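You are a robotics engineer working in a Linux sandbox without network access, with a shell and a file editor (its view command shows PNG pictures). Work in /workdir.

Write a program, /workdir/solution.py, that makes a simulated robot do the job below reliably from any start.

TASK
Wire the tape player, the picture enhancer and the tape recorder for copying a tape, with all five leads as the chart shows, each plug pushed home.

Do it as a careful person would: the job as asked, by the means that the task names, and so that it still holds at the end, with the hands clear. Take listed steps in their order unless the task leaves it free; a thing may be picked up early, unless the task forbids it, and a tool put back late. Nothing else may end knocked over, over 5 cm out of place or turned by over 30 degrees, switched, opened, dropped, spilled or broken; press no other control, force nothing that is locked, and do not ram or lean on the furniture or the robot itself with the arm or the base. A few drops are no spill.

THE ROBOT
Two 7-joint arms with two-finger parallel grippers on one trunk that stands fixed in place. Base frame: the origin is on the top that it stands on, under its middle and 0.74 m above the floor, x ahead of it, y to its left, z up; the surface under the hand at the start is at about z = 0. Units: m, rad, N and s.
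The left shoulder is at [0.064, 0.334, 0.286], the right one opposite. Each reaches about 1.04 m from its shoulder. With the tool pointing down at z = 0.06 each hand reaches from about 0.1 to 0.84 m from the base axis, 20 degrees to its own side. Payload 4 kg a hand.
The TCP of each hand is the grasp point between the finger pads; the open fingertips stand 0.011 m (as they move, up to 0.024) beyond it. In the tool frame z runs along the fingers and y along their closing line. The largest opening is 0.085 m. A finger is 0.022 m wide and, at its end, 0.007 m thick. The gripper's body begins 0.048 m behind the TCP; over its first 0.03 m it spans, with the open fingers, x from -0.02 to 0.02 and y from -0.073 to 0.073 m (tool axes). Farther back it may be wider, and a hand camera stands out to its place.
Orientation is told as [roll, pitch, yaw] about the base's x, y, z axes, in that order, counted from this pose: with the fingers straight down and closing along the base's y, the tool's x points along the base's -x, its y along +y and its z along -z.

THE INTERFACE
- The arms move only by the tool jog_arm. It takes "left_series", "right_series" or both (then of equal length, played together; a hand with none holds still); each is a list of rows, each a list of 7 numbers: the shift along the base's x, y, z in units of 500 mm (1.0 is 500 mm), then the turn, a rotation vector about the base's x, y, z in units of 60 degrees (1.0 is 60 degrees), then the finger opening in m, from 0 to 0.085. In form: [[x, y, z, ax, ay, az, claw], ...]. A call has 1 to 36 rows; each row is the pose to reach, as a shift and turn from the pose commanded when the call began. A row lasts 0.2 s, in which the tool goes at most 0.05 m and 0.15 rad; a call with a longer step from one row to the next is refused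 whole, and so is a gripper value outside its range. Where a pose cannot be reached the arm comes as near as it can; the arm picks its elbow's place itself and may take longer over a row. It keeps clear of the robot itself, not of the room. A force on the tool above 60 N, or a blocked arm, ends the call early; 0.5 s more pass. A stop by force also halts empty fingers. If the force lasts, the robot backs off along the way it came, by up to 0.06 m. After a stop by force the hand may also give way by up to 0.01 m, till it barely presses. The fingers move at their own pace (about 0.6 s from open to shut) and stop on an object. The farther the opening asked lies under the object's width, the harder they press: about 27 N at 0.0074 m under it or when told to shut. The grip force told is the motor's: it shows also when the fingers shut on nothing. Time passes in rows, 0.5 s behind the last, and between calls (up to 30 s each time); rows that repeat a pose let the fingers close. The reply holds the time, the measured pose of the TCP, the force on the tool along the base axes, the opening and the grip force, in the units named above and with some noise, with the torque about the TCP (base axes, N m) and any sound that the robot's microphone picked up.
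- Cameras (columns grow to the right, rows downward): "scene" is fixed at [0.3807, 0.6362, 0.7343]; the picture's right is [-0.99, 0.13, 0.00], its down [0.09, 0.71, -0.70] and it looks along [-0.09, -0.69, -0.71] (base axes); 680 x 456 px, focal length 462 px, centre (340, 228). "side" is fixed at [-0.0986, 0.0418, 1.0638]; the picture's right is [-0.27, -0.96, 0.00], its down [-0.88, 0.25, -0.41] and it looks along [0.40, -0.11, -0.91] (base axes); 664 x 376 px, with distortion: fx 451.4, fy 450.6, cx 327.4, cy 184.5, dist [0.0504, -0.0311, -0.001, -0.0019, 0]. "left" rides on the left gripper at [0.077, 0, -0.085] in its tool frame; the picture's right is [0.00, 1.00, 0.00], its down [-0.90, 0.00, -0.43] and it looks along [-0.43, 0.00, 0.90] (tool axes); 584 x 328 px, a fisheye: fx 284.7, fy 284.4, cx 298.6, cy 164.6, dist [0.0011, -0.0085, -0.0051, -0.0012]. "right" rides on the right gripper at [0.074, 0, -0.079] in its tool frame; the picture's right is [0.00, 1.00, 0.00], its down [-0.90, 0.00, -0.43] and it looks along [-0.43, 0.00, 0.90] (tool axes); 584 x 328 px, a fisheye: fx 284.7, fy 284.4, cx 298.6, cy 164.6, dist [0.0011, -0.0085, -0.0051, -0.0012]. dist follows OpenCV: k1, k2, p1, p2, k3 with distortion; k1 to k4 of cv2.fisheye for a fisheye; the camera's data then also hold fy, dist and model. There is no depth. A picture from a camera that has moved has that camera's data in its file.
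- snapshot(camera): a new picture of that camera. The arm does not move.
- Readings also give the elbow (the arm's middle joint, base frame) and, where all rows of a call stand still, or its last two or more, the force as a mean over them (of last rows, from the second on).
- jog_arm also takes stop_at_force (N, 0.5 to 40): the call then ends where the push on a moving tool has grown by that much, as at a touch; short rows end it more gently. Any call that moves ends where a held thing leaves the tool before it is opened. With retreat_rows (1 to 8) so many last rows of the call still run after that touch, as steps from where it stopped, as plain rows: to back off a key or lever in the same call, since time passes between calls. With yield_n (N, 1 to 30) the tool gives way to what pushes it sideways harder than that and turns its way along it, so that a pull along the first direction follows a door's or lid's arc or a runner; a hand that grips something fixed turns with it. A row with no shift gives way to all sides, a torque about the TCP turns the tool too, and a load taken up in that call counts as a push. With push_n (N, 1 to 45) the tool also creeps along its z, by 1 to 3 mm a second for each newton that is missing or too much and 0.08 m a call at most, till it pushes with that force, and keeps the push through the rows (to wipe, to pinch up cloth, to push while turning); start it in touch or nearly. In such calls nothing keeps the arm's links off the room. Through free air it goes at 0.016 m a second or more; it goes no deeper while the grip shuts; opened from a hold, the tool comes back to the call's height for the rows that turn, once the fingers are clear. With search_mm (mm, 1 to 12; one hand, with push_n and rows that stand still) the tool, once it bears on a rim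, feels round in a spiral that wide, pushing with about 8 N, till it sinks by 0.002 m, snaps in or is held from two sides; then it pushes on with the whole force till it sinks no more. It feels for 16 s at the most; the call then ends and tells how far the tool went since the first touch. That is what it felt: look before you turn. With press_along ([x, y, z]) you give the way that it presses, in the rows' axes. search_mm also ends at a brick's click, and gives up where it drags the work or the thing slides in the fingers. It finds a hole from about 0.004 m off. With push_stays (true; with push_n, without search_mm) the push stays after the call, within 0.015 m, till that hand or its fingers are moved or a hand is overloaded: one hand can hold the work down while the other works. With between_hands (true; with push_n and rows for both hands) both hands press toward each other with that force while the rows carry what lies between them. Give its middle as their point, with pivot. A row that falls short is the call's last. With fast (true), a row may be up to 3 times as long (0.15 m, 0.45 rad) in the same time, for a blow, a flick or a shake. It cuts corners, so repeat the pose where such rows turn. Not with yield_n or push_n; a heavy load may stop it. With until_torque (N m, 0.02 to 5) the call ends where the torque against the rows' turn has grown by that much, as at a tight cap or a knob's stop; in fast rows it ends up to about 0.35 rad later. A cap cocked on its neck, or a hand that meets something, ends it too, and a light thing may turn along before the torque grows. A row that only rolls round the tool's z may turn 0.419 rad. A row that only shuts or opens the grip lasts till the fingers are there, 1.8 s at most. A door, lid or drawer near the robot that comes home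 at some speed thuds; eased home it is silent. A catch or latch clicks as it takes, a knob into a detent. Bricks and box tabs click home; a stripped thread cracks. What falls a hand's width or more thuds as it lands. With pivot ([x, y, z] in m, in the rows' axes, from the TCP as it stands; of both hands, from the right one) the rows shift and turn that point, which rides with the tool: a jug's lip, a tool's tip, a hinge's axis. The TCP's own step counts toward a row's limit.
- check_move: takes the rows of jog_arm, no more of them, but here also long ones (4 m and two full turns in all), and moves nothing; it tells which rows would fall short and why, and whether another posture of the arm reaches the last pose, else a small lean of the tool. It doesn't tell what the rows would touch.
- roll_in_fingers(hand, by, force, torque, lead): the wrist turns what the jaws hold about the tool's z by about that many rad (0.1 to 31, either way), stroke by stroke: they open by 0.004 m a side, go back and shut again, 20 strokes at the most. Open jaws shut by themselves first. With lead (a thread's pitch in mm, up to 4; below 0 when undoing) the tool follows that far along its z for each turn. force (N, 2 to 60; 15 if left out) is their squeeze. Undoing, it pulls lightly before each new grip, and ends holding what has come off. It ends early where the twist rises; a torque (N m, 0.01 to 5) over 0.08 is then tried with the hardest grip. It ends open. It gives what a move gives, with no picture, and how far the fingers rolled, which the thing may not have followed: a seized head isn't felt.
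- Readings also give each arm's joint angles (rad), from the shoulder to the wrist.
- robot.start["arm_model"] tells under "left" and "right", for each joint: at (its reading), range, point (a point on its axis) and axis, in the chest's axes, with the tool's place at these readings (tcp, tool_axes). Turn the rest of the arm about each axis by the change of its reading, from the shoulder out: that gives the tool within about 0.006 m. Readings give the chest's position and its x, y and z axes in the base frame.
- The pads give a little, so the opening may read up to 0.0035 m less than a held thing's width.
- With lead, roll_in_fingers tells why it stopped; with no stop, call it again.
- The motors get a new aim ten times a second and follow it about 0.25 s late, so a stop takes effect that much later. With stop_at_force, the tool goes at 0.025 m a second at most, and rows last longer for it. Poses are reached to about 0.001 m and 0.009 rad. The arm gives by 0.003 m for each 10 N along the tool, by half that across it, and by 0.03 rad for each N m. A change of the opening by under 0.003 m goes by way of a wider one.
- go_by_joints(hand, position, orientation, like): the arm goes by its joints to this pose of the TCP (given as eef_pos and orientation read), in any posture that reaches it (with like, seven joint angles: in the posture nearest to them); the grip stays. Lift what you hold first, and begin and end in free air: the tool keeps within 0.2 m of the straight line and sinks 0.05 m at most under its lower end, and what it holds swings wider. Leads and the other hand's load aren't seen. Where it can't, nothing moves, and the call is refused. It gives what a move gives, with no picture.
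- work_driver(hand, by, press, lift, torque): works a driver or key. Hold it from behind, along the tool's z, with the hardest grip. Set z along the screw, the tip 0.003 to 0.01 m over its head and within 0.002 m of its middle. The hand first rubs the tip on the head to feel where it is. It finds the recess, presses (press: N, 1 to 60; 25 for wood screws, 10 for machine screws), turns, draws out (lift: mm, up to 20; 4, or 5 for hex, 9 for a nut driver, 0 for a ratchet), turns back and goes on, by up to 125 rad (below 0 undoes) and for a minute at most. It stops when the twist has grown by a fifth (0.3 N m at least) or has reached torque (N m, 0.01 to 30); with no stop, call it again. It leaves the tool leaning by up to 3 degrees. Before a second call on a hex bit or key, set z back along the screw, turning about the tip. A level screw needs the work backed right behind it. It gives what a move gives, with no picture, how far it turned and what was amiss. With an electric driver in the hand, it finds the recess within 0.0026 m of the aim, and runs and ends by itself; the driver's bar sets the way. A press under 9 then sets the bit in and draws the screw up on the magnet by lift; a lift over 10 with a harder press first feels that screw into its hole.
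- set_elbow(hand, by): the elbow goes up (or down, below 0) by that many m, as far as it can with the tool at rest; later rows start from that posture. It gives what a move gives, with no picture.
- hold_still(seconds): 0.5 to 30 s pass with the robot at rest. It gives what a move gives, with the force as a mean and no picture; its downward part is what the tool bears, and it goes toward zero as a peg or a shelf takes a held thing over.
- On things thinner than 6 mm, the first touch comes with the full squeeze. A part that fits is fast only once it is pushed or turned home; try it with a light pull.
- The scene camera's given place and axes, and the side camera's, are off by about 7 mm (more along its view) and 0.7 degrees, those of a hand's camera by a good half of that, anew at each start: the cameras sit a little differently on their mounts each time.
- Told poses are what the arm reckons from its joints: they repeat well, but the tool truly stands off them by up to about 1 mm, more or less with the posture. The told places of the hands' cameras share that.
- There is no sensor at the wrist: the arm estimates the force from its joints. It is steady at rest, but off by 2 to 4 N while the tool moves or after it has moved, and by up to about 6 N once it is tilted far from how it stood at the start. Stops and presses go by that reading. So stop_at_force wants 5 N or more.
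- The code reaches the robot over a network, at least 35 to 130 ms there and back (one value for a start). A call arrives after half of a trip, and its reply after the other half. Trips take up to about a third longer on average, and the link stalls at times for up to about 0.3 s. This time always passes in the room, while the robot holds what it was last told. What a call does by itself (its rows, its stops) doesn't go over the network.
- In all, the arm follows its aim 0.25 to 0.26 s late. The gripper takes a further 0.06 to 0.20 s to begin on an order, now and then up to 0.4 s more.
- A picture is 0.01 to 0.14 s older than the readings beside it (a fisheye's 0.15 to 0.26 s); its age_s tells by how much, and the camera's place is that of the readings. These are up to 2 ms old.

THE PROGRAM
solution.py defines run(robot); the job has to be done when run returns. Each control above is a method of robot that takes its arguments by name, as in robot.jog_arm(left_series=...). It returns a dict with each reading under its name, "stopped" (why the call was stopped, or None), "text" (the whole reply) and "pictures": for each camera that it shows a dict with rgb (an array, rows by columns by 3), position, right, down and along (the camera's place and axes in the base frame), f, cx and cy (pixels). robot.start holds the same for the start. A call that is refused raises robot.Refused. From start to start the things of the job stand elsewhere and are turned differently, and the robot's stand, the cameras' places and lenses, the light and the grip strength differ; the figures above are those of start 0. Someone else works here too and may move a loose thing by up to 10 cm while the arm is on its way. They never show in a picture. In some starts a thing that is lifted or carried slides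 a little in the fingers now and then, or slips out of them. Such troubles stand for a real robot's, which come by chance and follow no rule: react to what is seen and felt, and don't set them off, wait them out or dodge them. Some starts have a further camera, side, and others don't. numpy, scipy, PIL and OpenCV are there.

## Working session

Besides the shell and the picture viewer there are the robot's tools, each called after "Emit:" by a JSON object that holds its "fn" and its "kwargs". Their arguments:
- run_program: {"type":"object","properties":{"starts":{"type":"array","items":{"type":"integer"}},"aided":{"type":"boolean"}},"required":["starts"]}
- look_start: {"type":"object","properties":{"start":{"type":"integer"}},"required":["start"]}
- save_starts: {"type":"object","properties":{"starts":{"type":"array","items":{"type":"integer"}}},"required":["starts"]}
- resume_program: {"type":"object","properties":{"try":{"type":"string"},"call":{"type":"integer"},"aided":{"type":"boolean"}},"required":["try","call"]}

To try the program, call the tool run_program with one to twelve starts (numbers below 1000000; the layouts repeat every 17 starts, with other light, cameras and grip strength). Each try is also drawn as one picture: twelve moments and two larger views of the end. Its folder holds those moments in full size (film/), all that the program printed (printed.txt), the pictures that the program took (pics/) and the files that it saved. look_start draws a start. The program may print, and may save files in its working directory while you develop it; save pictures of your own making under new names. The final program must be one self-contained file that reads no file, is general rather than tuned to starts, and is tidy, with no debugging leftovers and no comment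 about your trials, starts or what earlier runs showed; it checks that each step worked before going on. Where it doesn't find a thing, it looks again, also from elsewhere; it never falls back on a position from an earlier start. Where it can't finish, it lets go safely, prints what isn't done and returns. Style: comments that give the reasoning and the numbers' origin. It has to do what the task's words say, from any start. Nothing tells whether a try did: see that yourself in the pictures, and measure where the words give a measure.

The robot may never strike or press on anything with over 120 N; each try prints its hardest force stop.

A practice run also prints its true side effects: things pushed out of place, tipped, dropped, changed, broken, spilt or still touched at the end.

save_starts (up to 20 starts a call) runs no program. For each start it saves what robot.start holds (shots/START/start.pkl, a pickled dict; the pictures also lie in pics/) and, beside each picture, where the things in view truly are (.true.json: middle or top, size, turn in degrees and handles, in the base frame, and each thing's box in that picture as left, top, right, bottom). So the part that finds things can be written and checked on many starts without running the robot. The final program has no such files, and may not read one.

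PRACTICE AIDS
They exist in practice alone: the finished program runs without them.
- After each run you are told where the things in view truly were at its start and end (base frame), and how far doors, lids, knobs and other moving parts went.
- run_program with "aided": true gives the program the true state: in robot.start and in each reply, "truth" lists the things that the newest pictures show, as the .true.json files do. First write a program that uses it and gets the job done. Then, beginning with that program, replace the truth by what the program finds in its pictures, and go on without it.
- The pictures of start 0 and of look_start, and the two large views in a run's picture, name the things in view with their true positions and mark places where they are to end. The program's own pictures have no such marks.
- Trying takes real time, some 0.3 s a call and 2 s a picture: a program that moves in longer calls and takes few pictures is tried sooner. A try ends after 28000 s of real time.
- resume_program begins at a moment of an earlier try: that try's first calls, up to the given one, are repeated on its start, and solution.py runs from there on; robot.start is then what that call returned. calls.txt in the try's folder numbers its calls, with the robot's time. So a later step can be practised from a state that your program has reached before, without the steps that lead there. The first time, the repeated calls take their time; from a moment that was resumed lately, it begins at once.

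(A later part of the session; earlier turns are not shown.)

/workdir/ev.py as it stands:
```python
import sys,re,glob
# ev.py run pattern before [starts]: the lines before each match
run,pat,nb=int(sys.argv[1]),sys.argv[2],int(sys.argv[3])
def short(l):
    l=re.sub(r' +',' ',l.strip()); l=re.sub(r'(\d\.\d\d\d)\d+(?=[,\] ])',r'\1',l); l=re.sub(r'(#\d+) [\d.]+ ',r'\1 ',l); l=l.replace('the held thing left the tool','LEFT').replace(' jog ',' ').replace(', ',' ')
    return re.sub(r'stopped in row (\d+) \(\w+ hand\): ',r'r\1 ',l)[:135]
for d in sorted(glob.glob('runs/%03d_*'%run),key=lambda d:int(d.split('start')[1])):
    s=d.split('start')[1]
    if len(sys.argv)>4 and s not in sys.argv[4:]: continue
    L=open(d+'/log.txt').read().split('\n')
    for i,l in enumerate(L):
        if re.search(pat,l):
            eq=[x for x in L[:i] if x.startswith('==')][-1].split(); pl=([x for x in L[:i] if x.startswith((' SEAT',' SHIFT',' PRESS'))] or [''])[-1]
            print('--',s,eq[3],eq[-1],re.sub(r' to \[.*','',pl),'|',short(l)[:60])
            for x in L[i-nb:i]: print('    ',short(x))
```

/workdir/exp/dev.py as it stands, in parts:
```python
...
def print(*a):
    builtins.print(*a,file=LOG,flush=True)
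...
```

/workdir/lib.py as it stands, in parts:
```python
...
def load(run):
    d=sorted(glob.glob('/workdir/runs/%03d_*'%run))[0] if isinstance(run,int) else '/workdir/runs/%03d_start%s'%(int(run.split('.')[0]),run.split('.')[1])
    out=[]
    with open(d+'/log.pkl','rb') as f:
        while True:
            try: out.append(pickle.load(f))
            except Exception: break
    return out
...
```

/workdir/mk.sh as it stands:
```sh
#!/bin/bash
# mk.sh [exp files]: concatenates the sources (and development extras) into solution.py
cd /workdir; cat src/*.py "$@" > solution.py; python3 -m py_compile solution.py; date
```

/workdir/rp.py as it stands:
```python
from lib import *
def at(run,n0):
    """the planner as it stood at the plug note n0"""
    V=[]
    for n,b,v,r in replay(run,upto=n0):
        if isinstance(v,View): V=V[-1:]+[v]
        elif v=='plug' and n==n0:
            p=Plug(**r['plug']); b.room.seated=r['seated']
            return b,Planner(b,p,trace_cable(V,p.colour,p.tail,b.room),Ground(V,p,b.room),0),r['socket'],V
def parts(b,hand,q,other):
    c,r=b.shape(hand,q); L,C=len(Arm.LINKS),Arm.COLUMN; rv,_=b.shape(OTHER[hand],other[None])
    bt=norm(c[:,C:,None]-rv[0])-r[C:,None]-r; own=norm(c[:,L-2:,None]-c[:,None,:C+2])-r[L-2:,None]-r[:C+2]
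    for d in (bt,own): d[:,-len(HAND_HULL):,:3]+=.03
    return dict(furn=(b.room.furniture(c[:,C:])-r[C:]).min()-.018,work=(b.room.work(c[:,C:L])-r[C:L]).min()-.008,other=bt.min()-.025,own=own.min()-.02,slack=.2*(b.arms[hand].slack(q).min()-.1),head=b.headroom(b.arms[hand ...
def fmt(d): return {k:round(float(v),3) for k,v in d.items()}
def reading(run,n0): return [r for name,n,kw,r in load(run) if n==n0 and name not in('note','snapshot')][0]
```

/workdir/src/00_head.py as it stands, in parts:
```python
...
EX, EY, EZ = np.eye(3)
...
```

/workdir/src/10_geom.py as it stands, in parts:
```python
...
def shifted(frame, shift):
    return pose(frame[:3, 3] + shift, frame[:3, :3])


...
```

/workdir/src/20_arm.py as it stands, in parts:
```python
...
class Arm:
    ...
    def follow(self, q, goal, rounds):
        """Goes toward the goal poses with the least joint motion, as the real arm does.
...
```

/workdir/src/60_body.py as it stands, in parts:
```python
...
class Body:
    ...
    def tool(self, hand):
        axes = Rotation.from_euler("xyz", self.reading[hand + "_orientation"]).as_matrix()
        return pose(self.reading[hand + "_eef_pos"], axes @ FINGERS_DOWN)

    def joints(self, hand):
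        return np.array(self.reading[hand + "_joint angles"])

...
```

```bash
cd /workdir && export OMP_NUM_THREADS=1 OPENBLAS_NUM_THREADS=1; python3 sm.py 48 208 210 211 217 367 372 375 207 | cut -c1-200; python3 ev.py 48 "no room for that" 12 | cut -c1-150; cat src/50_leads.py
```

```text
START 208
  #14 yellow p1 (374 429 6) h90 t0 SHIFT l r0 l-25 k0 st7>(347 476 8) s90 c0.2
  #199 red r1 (377 -289 8) h-114 t-4 SHIFT l r0 l0 k0 st7>(336 -295 8) s-90 c1.0
  #219 red r2 (337 -291 6) h-121 t0 SEAT r r0 l50 k12 s-105 c1.9 !arm has no room for that mov
START 210
  #58 green r1 (390 -475 6) h-88 t0 SHIFT r r0 l25 k0 st7>(307 -508 8) s-113 c0.8
  #99 green e1 (370 -81 6) h124 t0 SHIFT l r0 l-25 k0 st7>(351 -65 8) s158 c1.1
START 211
  unpin 1
  #89 green r1 (409 -391 6) h-80 t0 SHIFT l r0 l25 k0 st7>(342 -437 8) s-90 c0.8
  #133 green e1 (355 10 6) h137 t0 g3 SHIFT r r0 l-25 k0 st19>(265 -35 8) s135 c1.1
  #191 red p1 (380 258 6) h75 t0 SHOVE pla (25 0 1)
  #309 blue p1 (190 528 6) h93 t0 SHIFT l r0 l-25 k0 st7>(186 546 8) s135 c0.6
START 217
  unpin 2 HEAVE rec (10 -1 3)
  #106 yellow e1 (296 -62 6) h-122 t0 SEAT l r0 l32 k0 s-135 c1.7 !fingers came down on somethi
  #219 white r1 (416 -405 6) h-75 t0 SHOVE rec (17 -1 7)
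  #241 white r2 (416 -404 6) h-74 t0 SHIFT l r0 l50 k25 st13>(362 -445 8) s-90 c1.2
START 367
  #35 yellow e1 (390 24 6) h-99 t0 SHOVE enh (21 -1 0)
  #57 yellow e2 (391 27 6) h-114 t0 SHIFT l r0 l-25 k0 st7>(321 48 8) s-113 c0.3
  #172 white r1 (396 -202 6) h-82 t0 SHIFT r r0 l50 k0 st98>(337 -124 8) s-67 c2.2
START 372
  #15 yellow p1 (327 355 6) h90 t0 SHIFT l r0 l-50 k0 st7>(286 428 8) s90 c0.3
  #130 red p1 (301 148 6) h86 t0 SEAT l r0 l42 k-24 s75 c5.0 !fingers are 2.2 mm apart, wh
  #149 red p2 (329 151 8) h65 t6 SHOVE pla (34 0 0)
  #197 white r1 (298 -345 9) h-103 t6 SHIFT l r0 l50 k25 st50>(258 -149 8) s-113 c3.2
  #268 red r1 (333 -278 32) h104 t-73 SEAT l r-60 l58 k24 s165 c3.9 !plug is not where it was mea
START 375
  #135 white p1 (332 343 6) h84 t0 SHIFT l r0 l-50 k0 st13>(278 438 8) s112 c0.6
START 207
  unpin 4 HEAVE rec (3 -1 1) HEAVE rec (2 6 -4) HEAVE rec (2 0 0)
  #186 green r1 (451 -546 6) h-72 t0 SHIFT r r0 l0 k0 st7>(244 -563 8) s-135 c1.2
  #226 green e1 (386 -394 19) h-156 t-63 g4 SEAT l r30 l58 k0 s165 c1.9
-- 208 red 2  SEAT right roll 0 lean 50 skew 12 rev 0 st 0.019 side -105 | Setback: the arm has no room for that move.
     #233 take right [0.343 -0.275 0.054] F [0.0 2.5 0.7] gap 0.0275
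     #234 take right [0.343 -0.276 0.049] F [-0.3 1.9 1.3] gap 0.0275
     #236 take right [0.343 -0.275 0.023] F [-0.8 3.8 0.1] gap 0.0275
     #237 take right [0.343 -0.275 0.024] F [-0.98 3.49 0.5] gap 0.0128
     #238 carry_out right [0.343 -0.275 0.113] F [-0.8 2.5 -1.9] gap 0.0128
     #239 carry_out right [0.466 -0.278 0.126] F [0.6 -1.9 1.1] gap 0.0128
     #241 push_home right [0.466 -0.278 0.126] F [2.1 -0.7 1.7] gap 0.0128
     #242 lay_back right [0.343 -0.274 0.115] F [-0.7 2.5 1.2] gap 0.0128
     #243 lay_back right [0.343 -0.275 0.024] F [0.6 2.9 2.8] gap 0.0128
     #244 lay_back right [0.343 -0.275 0.024] F [-1.0 2.2 3.8] gap 0.0128
     #245 lay_back right [0.343 -0.276 0.023] F [0.73 1.9 2.84] gap 0.0284
     #246 lay_back right [0.343 -0.276 0.213] F [1.4 2.5 -1.8] gap 0.0284


# ---------------------------------------------------------------------------------------------
# Plugs and cables
# ---------------------------------------------------------------------------------------------

LEAST_MATCH = 0.3      # what a plug gets that shows three of its outline's five sides well
CABLE_STEP = 0.006     # between the points of a traced cable


@dataclass
class Plug:
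    colour: str
    centre: np.ndarray    # of the barrel
    axis: np.ndarray      # toward the pin
    match: float = 0.0

    def point(self, behind):
        """The point on the axis that lies so far behind the barrel's face."""
        return self.centre + np.multiply.outer(BARREL_LENGTH / 2 - np.asarray(behind), self.axis)

    @property
    def tail(self):
        return self.point([PLUG_LENGTH - CABLE_STEP, PLUG_LENGTH])

    def towed(self, place, arched=True):
        """Where it ends when the lead's other plug is taken to the place. Standing in a socket,
        that one takes up 0.12 m of the cable in an arch."""
        pull, free = flat(place - self.centre), CABLE_LENGTH[self.colour] - 0.12 * arched
        return self.centre + unit(pull) * max(0, norm(pull) - free)


def plug_outline():
    """Points on a plug's outline: how far along the axis and across it each lies, how far a
    round end bulges there when seen head on, and the outward direction (along, across).
    With them, how each point counts toward one of the outline's five sides."""
    half, radius, points = BARREL_LENGTH / 2, BARREL_RADIUS, []
    for side, sign in enumerate((-1, 1)):
        points += [(a, sign * radius, 0, 0, sign, side) for a in np.linspace(-0.011, 0.011, 7)]
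        points += [(-half - a, sign * r, 0, 0, sign, 2 + side)
                   for a, r in ((0.004, 0.0042), (0.007, 0.0038), (0.010, 0.0034))]
        points += [(-half, sign * 0.0058, -0.003, -0.92, sign * 0.4, 2 + side)]
        points += [(half, sign * b, np.sqrt(radius ** 2 - b * b), 0.97, sign * 0.25, 4)
                   for b in (0.003, 0.0038, 0.0046)]
    *points, side = np.array(points).T
    shares = side[:, None] == np.arange(5)
    return points, shares / shares.sum(0)


OUTLINE, OUTLINE_SHARES = plug_outline()


def plug_match(views, colour, centres, axes, reach):
    """How well plugs at these places explain the pictures: the fall of the lead's colour from
    `reach` inside the outline to as far outside. The root makes every side count."""
    along, across, bulge, out_along, out_across = OUTLINE
    total = 0
    for view in views:
        sight = unit(centres - view.eye)
        side = unit(np.cross(axes, sight))
        ahead, head_on = np.cross(sight, side), np.abs((axes * sight).sum(1, keepdims=True))
        edge = (centres[:, None] + axes[:, None] * along[:, None] + side[:, None] * across[:, None]
                + (ahead * head_on)[:, None] * bulge[:, None])
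        out = reach * (ahead[:, None] * out_along[:, None] + side[:, None] * out_across[:, None])
        fall = view.like(colour, edge - out) - view.like(colour, edge + out)
        total = total + np.sqrt(np.maximum(np.minimum(fall, 0.9) @ OUTLINE_SHARES, 0)).mean(1)
    return (total / len(views)) ** 2


def refine_plug(views, plug, lying=False):
    """Fits a plug to the pictures by a narrowing random search; a lying one keeps its height."""
    random, centre, axis = np.random.default_rng(0), plug.centre, plug.axis
    free = np.array([1, 1, 0 if lying else 1])
    for spread in np.geomspace(1, 0.06, 12):
        centres = centre + 0.0025 * spread * random.normal(size=(120, 3)) * free
        axes = unit(axis + 0.18 * spread * random.normal(size=(120, 3)) * free)
        centres[0], axes[0] = centre, axis
        match = plug_match(views, plug.colour, centres, axes, 0.001 + 0.002 * spread)
        best = np.argsort(-match)[:6]
        centre, axis = centres[best].mean(0), unit(axes[best].mean(0))
    plug = Plug(plug.colour, centre, axis)
    # Rings and print can make up a part of the outline, but do not fill its whole length.
    spine = plug.point(np.linspace(0.002, 0.042, 21))
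    filled = np.mean([np.percentile(view.like(plug.colour, spine), 25) for view in views])
    outlined = plug_match(views, plug.colour, centre[None], axis[None], 0.0028)[0]
    return replace(plug, match=min(outlined, 1.2 * filled))


def doubt(plug, room):
    """What comes off a free plug's match for where it is. Up on the devices, rings and arching
    cables can pass for a part of a plug, and print for more of a white one."""
    for foot in map(room.socket, room.seated):
        if segment_distance(plug.centre, foot, foot + 0.06 * EZ) < 0.018:
            return 1.0
    return (plug.centre[2] > 0.035) * (0.22 if plug.colour == "white" else 0.12)


def best_fits(views, guesses, room, lying=False):
    guesses = sorted(guesses, key=lambda guess: doubt(guess, room) - guess.match)[:8]
    plugs = [refine_plug(views, guess, lying) for guess in guesses]
    return [replace(plug, match=plug.match - doubt(plug, room)) for plug in plugs]


def surface(room, low, high, cell, above):
    """A grid of points just above the table and the devices' tops."""
    x, y = np.mgrid[low[0]:high[0]:cell, low[1]:high[1]:cell]
    points = np.stack([x, y, np.zeros_like(x)], -1)
    points[..., 2] = room.support(points) + above
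    return points


def thick_spots(view, colour, room, low, high, count):
    """Places where the lead's colour is thicker than a cable and thinner than a ring."""
    points = surface(room, low, high, 0.0015, BARREL_RADIUS)
    pixels = view.project(points)
    top = sample(view.maps[colour], pixels)
    discs = [cv2.getStructuringElement(cv2.MORPH_ELLIPSE, (cells, cells)) for cells in (5, 15)]
    thin, wide = (cv2.morphologyEx(top, cv2.MORPH_OPEN, disc) for disc in discs)
    thick = cv2.GaussianBlur((thin - wide) * sample(view.free, pixels), (0, 0), 3.5)
    peaks = (thick > 0.06) & (thick == ndimage.maximum_filter(thick, 11))
    spots = points[peaks][np.argsort(-thick[peaks])]
    spots = spots[~room.hides(view.eye, spots)]
    on_table = spots[:, 2] < 0.02   # the print on the devices must not crowd these out
    return np.r_[spots[on_table][:count], spots[~on_table][:count]]


def spot_plugs(view, colour, room):
    """What may be free plugs in one picture, taken to lie flat."""
    axes = np.repeat(compass(24), 3, 0)
    slides = np.tile([-0.005, 0, 0.005], 24)[:, None] * axes
    plugs = []
    for spot in thick_spots(view, colour, room, *room.table, 25):
        match = plug_match([view], colour, spot + slides, axes, 0.003)
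        plugs.append(Plug(colour, spot + slides[match.argmax()], axes[match.argmax()], match.max()))
    return [plug for plug in best_fits([view], plugs, room, lying=True)
            if plug.match > 0.6 * LEAST_MATCH
            and not room.behind_seated_plug(view.eye, plug.centre, colour)]


def locate_plug(views, colour, near, room):
    """The best free plug near a place, in any attitude, from two or more pictures; or None.
    Each thick spot of a picture is followed up its ray to where the others show it too."""
    directions = unit(np.random.default_rng(0).normal(size=(300, 3)))
    blurred = [cv2.GaussianBlur(view.maps[colour], (0, 0), 5) for view in views]
    guesses = []
    for view in views:
        for spot in thick_spots(view, colour, room, near - 0.09, near + 0.09, 4):
            ray = spot + unit(view.eye - spot) * np.arange(-0.08, 0.13, 0.003)[:, None]
            ray = ray[room.work(ray) > 0.003]
            if not len(ray):
                continue
            agreed = np.prod([sample(image, v.project(ray)) for image, v in zip(blurred, views)], 0)
            centres = ray[agreed.argmax()] + 0.001 * directions
            match = plug_match(views, colour, centres, directions, 0.003)
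            best = match.argmax()
            # Which end is which shows only in a close fit.
            guesses += [Plug(colour, centres[best], way * directions[best], match[best])
                        for way in (1, -1)]
    plugs = [plug for plug in best_fits(views, guesses, room)
             if plug.match > LEAST_MATCH and room.work(plug.centre) > 0.002]
    return max(plugs, key=lambda p: p.match - 2 * norm(p.centre - near), default=None)


def settled(plug, room):
    """The plug as lying flat, if it is within the fit's errors of that."""
    height = room.support(plug.centre) + BARREL_RADIUS
    measured = plug.centre[2] - 0.001   # its underside is in shade, so it seems that much higher
    if abs(plug.axis[2]) < 0.06 and measured < height + 0.003:
        return replace(plug, centre=np.r_[plug.centre[:2], height], axis=unit(flat(plug.axis)))
    # Tilted, it lies no lower than on an edge of its barrel.
    height += BARREL_LENGTH / 2 * abs(plug.axis[2]) - BARREL_RADIUS * (1 - norm(plug.axis[:2]))
    return replace(plug, centre=np.r_[plug.centre[:2], max(measured, height)])


def trace_cable(views, colour, start, room):
    """Points along a cable from the two points `start` on, up to 0.2 m, as far as it shows: in
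    the air to two pictures. Many ways are followed at once, so that one gets past a crossing."""
    random = np.random.default_rng(0)
    ways, merits = start[None], np.zeros((1, 2))
    for _ in range(34):
        ways, merits = (np.repeat(a, 1500 // len(a), 0) for a in (ways, merits))
        before = unit(ways[:, -1] - ways[:, -2])
        points = ways[:, -1] + CABLE_STEP * unit(before + 0.25 * random.normal(size=before.shape))
        floor = room.support(points) + CABLE_RADIUS
        points[:, 2] = np.maximum(points[:, 2], floor)
        shown = np.array([view.shows(points) & ~room.hides(view.eye, points) for view in views])
        like = np.where(shown, [view.like(colour, points) for view in views], 1).min(0)
        trust = np.where(shown.sum(0) >= 2, 1, 0.85 * shown.any(0) * (points[:, 2] == floor))
        bend = norm((points - ways[:, -1]) / CABLE_STEP - before)
        gain = like * trust - 0.4 - 0.8 * bend ** 2 - 0.5 * points[:, 2]
        order = np.argsort(-(merits[:, -1] + gain))
        _, distinct = np.unique(np.round(points[order] / 0.0015), axis=0, return_index=True)
        best = order[np.sort(distinct)[:50]]
        ways = np.concatenate([ways, points[:, None]], 1)[best]
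        merits = np.c_[merits, merits[:, -1] + gain][best]
    return ways[0, 1:max(1, merits[0].argmax()) + 1]


class Ground:
    """What else lies on the table and on the devices round a plug."""

    CELL = 0.0015

    def __init__(self, views, plug, room):
        self.points = surface(room, plug.centre - 0.27, plug.centre + 0.27, self.CELL, CABLE_RADIUS)
        on_table = self.points[..., 2] < 0.01
        taken, known = np.ones_like(on_table), np.zeros_like(on_table)
        for view in views:
            pixels = view.project(self.points)
            shown = (sample(view.free, pixels) > 0.5) & ~room.hides(view.eye, self.points)
            # At a lead's edges its colour and the table's mix into those of other leads.
            apart = cv2.dilate(view.maps[plug.colour], np.ones((5, 5))) < 0.6
            tops = {colour: sample(like * (apart | (like > 0.7)), pixels)
                    for colour, like in view.maps.items()}
            # Glare is white too, but wider than a plug; so is the print on the devices.
            narrow = cv2.morphologyEx(tops["white"], cv2.MORPH_TOPHAT, np.ones((13, 13)))
            tops["white"] = on_table * narrow
            del tops[plug.colour]
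            taken &= (np.maximum.reduce(list(tops.values())) > 0.4) | ~shown
            known |= shown
        sockets = np.any([norm(self.points - room.socket(socket)) < RING_RADIUS + 0.002
                          for socket in LEAD_OF], 0)
        rims = on_table != ndimage.minimum_filter(on_table, 3)
        self.free = ndimage.distance_transform_edt(~(taken | sockets | rims)) * self.CELL

        # The other leads as balls: what is wide is as high. One that lies across the plug
        # slopes down from its top.
        leads = taken & known & ~sockets
        radii = ndimage.distance_transform_edt(leads)[leads] * self.CELL - 0.0005
        radii = np.clip(radii, 0.0015, BARREL_RADIUS)
        centres = self.points[leads] + np.outer(np.maximum(radii - CABLE_RADIUS, 0), EZ)
        across = centres[segment_distance(flat(centres), *flat(plug.point([0.002, 0.03]))) < 0.003]
        if len(across) > 2:
            centres[:, 2] += np.maximum(0.013 - 0.3 * cKDTree(across).query(centres)[0], 0)
        self.leads = np.r_[np.c_[centres, radii], [[0, 0, -1, 0]]]
        self.tree = cKDTree(self.leads[:, :3])

    def distance(self, points):
        """Distance from the other leads."""
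        distance, index = self.tree.query(points)
        return distance - self.leads[index, 3]

    def freedom(self, points):
        """How far round each point the surface is flat, empty and seen to be so."""
        cells = (points[..., :2] - self.points[0, 0, :2]) / self.CELL
        return sample(self.free.astype(np.float32), cells[..., ::-1])
```

```bash
cd /workdir && export OMP_NUM_THREADS=1 OPENBLAS_NUM_THREADS=1; grep -n "PLUG #2[23]" runs/048_start208/log.txt; cat > t24.py <<'E'
from rp import *
run='48.208'
n0=[n for name,n,kw,r in load(run) if name=='note' and kw=='plug' and 219<n<233][0]
b,P,s,V=at(run,n0); h='right'
for n in range(n0,247):
    try: b.reading=reading(run,n)
    except IndexError: continue
    print(n,b.joints(h),fmt(parts(b,h,b.joints(h)[None],b.joints('left'))))
b.reading=reading(run,241); q=b.joints(h)[None]
for dz in np.arange(0,0.04,0.004):
    q,left=b.arms[h].follow(q,shifted(b.tool(h),-dz*EZ),2); print(dz,q,left,fmt(parts(b,h,q,b.joints('left'))))
E
python3 t24.py
```

```text
225: PLUG #228 [ 0.3368 -0.2909  0.0065] head -121 tilt 0 match 0.90 err [-1.2 -0.9 -0.5] yaw 149.0 tilt 90
229 [-0.152  0.133 -0.305  2.004  0.017  1.169  1.045] {'furn': 0.167, 'work': 0.087, 'other': 0.509, 'own': 0.118, 'slack': 0.085, 'head': 0.069}
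230 [ 0.305  0.318 -0.133  1.784  0.272  1.545 -1.059] {'furn': 0.153, 'work': 0.085, 'other': 0.415, 'own': 0.13, 'slack': 0.079, 'head': 0.059}
231 [ 0.733  0.621  0.115  1.784  0.401  1.51  -2.698] {'furn': 0.139, 'work': 0.078, 'other': 0.352, 'own': 0.135, 'slack': 0.051, 'head': 0.0}
232 [ 0.873  0.628  0.328  1.791  0.33   1.468 -2.599] {'furn': 0.14, 'work': 0.078, 'other': 0.329, 'own': 0.14, 'slack': 0.071, 'head': 0.001}
233 [ 0.857  0.932  0.309  1.831  0.269  1.147 -2.69 ] {'furn': 0.138, 'work': 0.066, 'other': 0.299, 'own': 0.169, 'slack': 0.053, 'head': -0.079}
234 [ 0.857  0.942  0.307  1.831  0.267  1.136 -2.691] {'furn': 0.138, 'work': 0.066, 'other': 0.299, 'own': 0.171, 'slack': 0.053, 'head': -0.079}
236 [ 0.834  0.993  0.281  1.822  0.269  1.091 -2.71 ] {'furn': 0.137, 'work': 0.063, 'other': 0.305, 'own': 0.18, 'slack': 0.049, 'head': -0.087}
237 [ 0.836  0.993  0.281  1.822  0.269  1.093 -2.71 ] {'furn': 0.137, 'work': 0.063, 'other': 0.305, 'own': 0.18, 'slack': 0.049, 'head': -0.087}
238 [ 0.867  0.799  0.325  1.834  0.29   1.265 -2.655] {'furn': 0.138, 'work': 0.072, 'other': 0.304, 'own': 0.152, 'slack': 0.06, 'head': -0.06}
239 [-0.806  0.677 -0.613  2.04  -0.569  0.632 -1.047] {'furn': -0.011, 'work': 0.077, 'other': 0.556, 'own': 0.172, 'slack': 0.078, 'head': -0.048}
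241 [-0.819  0.681 -0.621  2.047 -0.581  0.625 -1.037] {'furn': -0.015, 'work': 0.077, 'other': 0.556, 'own': 0.17, 'slack': 0.077, 'head': -0.047}
242 [ 0.846  0.792  0.288  1.831  0.309  1.278 -2.672] {'furn': 0.138, 'work': 0.072, 'other': 0.308, 'own': 0.152, 'slack': 0.056, 'head': -0.059}
243 [ 0.826  0.997  0.265  1.819  0.283  1.101 -2.731] {'furn': 0.137, 'work': 0.063, 'other': 0.307, 'own': 0.179, 'slack': 0.045, 'head': -0.087}
244 [ 0.834  0.995  0.269  1.824  0.286  1.096 -2.74 ] {'furn': 0.14, 'work': 0.063, 'other': 0.305, 'own': 0.179, 'slack': 0.043, 'head': -0.086}
245 [ 0.831  0.998  0.267  1.82   0.284  1.098 -2.738] {'furn': 0.138, 'work': 0.063, 'other': 0.306, 'own': 0.179, 'slack': 0.043, 'head': -0.086}
246 [ 0.866  0.599  0.318  1.778  0.34   1.504 -2.597] {'furn': 0.141, 'work': 0.079, 'other': 0.337, 'own': 0.138, 'slack': 0.071, 'head': 0.013}
0.0 [[-0.8188  0.6807 -0.6213  2.0473 -0.5815  0.6231 -1.0367]] [0.] {'furn': -0.015, 'work': 0.077, 'other': 0.556, 'own': 0.17, 'slack': 0.077, 'head': -0.047}
0.004 [[-0.818   0.6912 -0.6211  2.0498 -0.582   0.612  -1.0302]] [0.] {'furn': -0.017, 'work': 0.076, 'other': 0.557, 'own': 0.169, 'slack': 0.076, 'head': -0.048}
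0.008 [[-0.8173  0.7017 -0.6208  2.0523 -0.5824  0.6009 -1.0236]] [0.] {'furn': -0.019, 'work': 0.076, 'other': 0.557, 'own': 0.169, 'slack': 0.076, 'head': -0.049}
0.012 [[-0.8166  0.7124 -0.6207  2.0546 -0.5828  0.5899 -1.0171]] [0.] {'furn': -0.022, 'work': 0.076, 'other': 0.558, 'own': 0.168, 'slack': 0.075, 'head': -0.049}
0.016 [[-0.816   0.7231 -0.6205  2.0567 -0.5832  0.5789 -1.0106]] [0.] {'furn': -0.024, 'work': 0.075, 'other': 0.558, 'own': 0.167, 'slack': 0.075, 'head': -0.049}
0.02 [[-0.8154  0.7339 -0.6204  2.0588 -0.5836  0.5681 -1.0041]] [0.] {'furn': -0.026, 'work': 0.075, 'other': 0.559, 'own': 0.167, 'slack': 0.074, 'head': -0.049}
0.024 [[-0.8148  0.7447 -0.6203  2.0607 -0.5839  0.5572 -0.9976]] [0.] {'furn': -0.029, 'work': 0.074, 'other': 0.559, 'own': 0.166, 'slack': 0.074, 'head': -0.049}
0.028 [[-0.8143  0.7557 -0.6202  2.0624 -0.5842  0.5465 -0.9911]] [0.] {'furn': -0.031, 'work': 0.074, 'other': 0.559, 'own': 0.166, 'slack': 0.074, 'head': -0.049}
0.032 [[-0.8139  0.7667 -0.6201  2.0641 -0.5844  0.5358 -0.9847]] [0.] {'furn': -0.033, 'work': 0.074, 'other': 0.56, 'own': 0.166, 'slack': 0.073, 'head': -0.048}
0.036000000000000004 [[-0.8135  0.7777 -0.6201  2.0655 -0.5846  0.5251 -0.9783]] [0.] {'furn': -0.036, 'work': 0.073, 'other': 0.56, 'own': 0.165, 'slack': 0.073, 'head': -0.051}
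```

```bash
cd /workdir && ./mk.sh && wc -l solution.py && awk 'length>100' src/*.py; python3 -c "import ast;ast.parse(open('solution.py').read())"; grep -n -i "start \|trial\|debug\|open(" solution.py | head -40
```

```text
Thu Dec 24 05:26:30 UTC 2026
2469 solution.py
2297:        carry = Planner(body).shoving(device, start, end - start + 0.014 * EZ)
```

```bash
cd /workdir && diff -r old/src_048 src; cat mk.sh
```

```text
diff -r old/src_048/60_body.py src/60_body.py
346,355c346,367
<         for goal in goals[:3]:
<             a, b = raised(first), raised(goal)
<             vias = (a + (b - a) * self.random.uniform(0.2, 0.8, (1500, 1))
<                     + self.random.normal(size=(1500, 7)) * self.random.uniform(0.1, 0.8, (1500, 1)))
<             vias = vias[self.spare_aloft(hand, vias) > 0.01]
<             effort = norm((vias - a) * JOINT_WEIGHT) + norm((vias - b) * JOINT_WEIGHT)
<             for via in vias[np.argsort(effort)[:600:3]]:
<                 for corners in ([via], [a, via, b]):
<                     if clear(*corners, goal):
<                         return corners + [goal]
---
>         detours = (self.detour(hand, goal, raised(first), raised(goal)) for goal in goals[:3])
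>         return next(filter(None, detours), None)
> 
>     def detour(self, hand, goal, a, b):
>         """A route through random postures about the line from a to b, or None. From each end
>         grows a tree of clear lines, through the nearest postures first, until the two meet."""
>         vias = (a + (b - a) * self.random.random((800, 1))
>                 + self.random.normal(size=(800, 7)) * self.random.uniform(0.1, 0.8, (800, 1)))
>         effort = norm((vias - a) * JOINT_WEIGHT) + norm((vias - b) * JOINT_WEIGHT)
>         vias = np.r_[[a, b], vias[np.argsort(effort)]]
>         trees = [[self.joints(hand)]], [[goal]]   # as their branches, each from the root on
> 
>         def joins(tree, via):
>             for branch in sorted(tree, key=lambda way: 0.5 * len(way) + norm(way[-1] - via))[:4]:
>                 if self.clear_way(hand, joint_line(branch[-1], via)):
>                     tree.append(branch + [via])
>                     return True
>             return False
> 
>         for via in vias[self.spare_aloft(hand, vias) > 0.01]:
>             if all([joins(tree, via) for tree in trees]):
>                 return trees[0][-1][1:-1] + trees[1][-1][::-1]
#!/bin/bash
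# mk.sh [exp files]: concatenates the sources (and development extras) into solution.py
cd /workdir; cat src/*.py "$@" > solution.py; python3 -m py_compile solution.py; date
```

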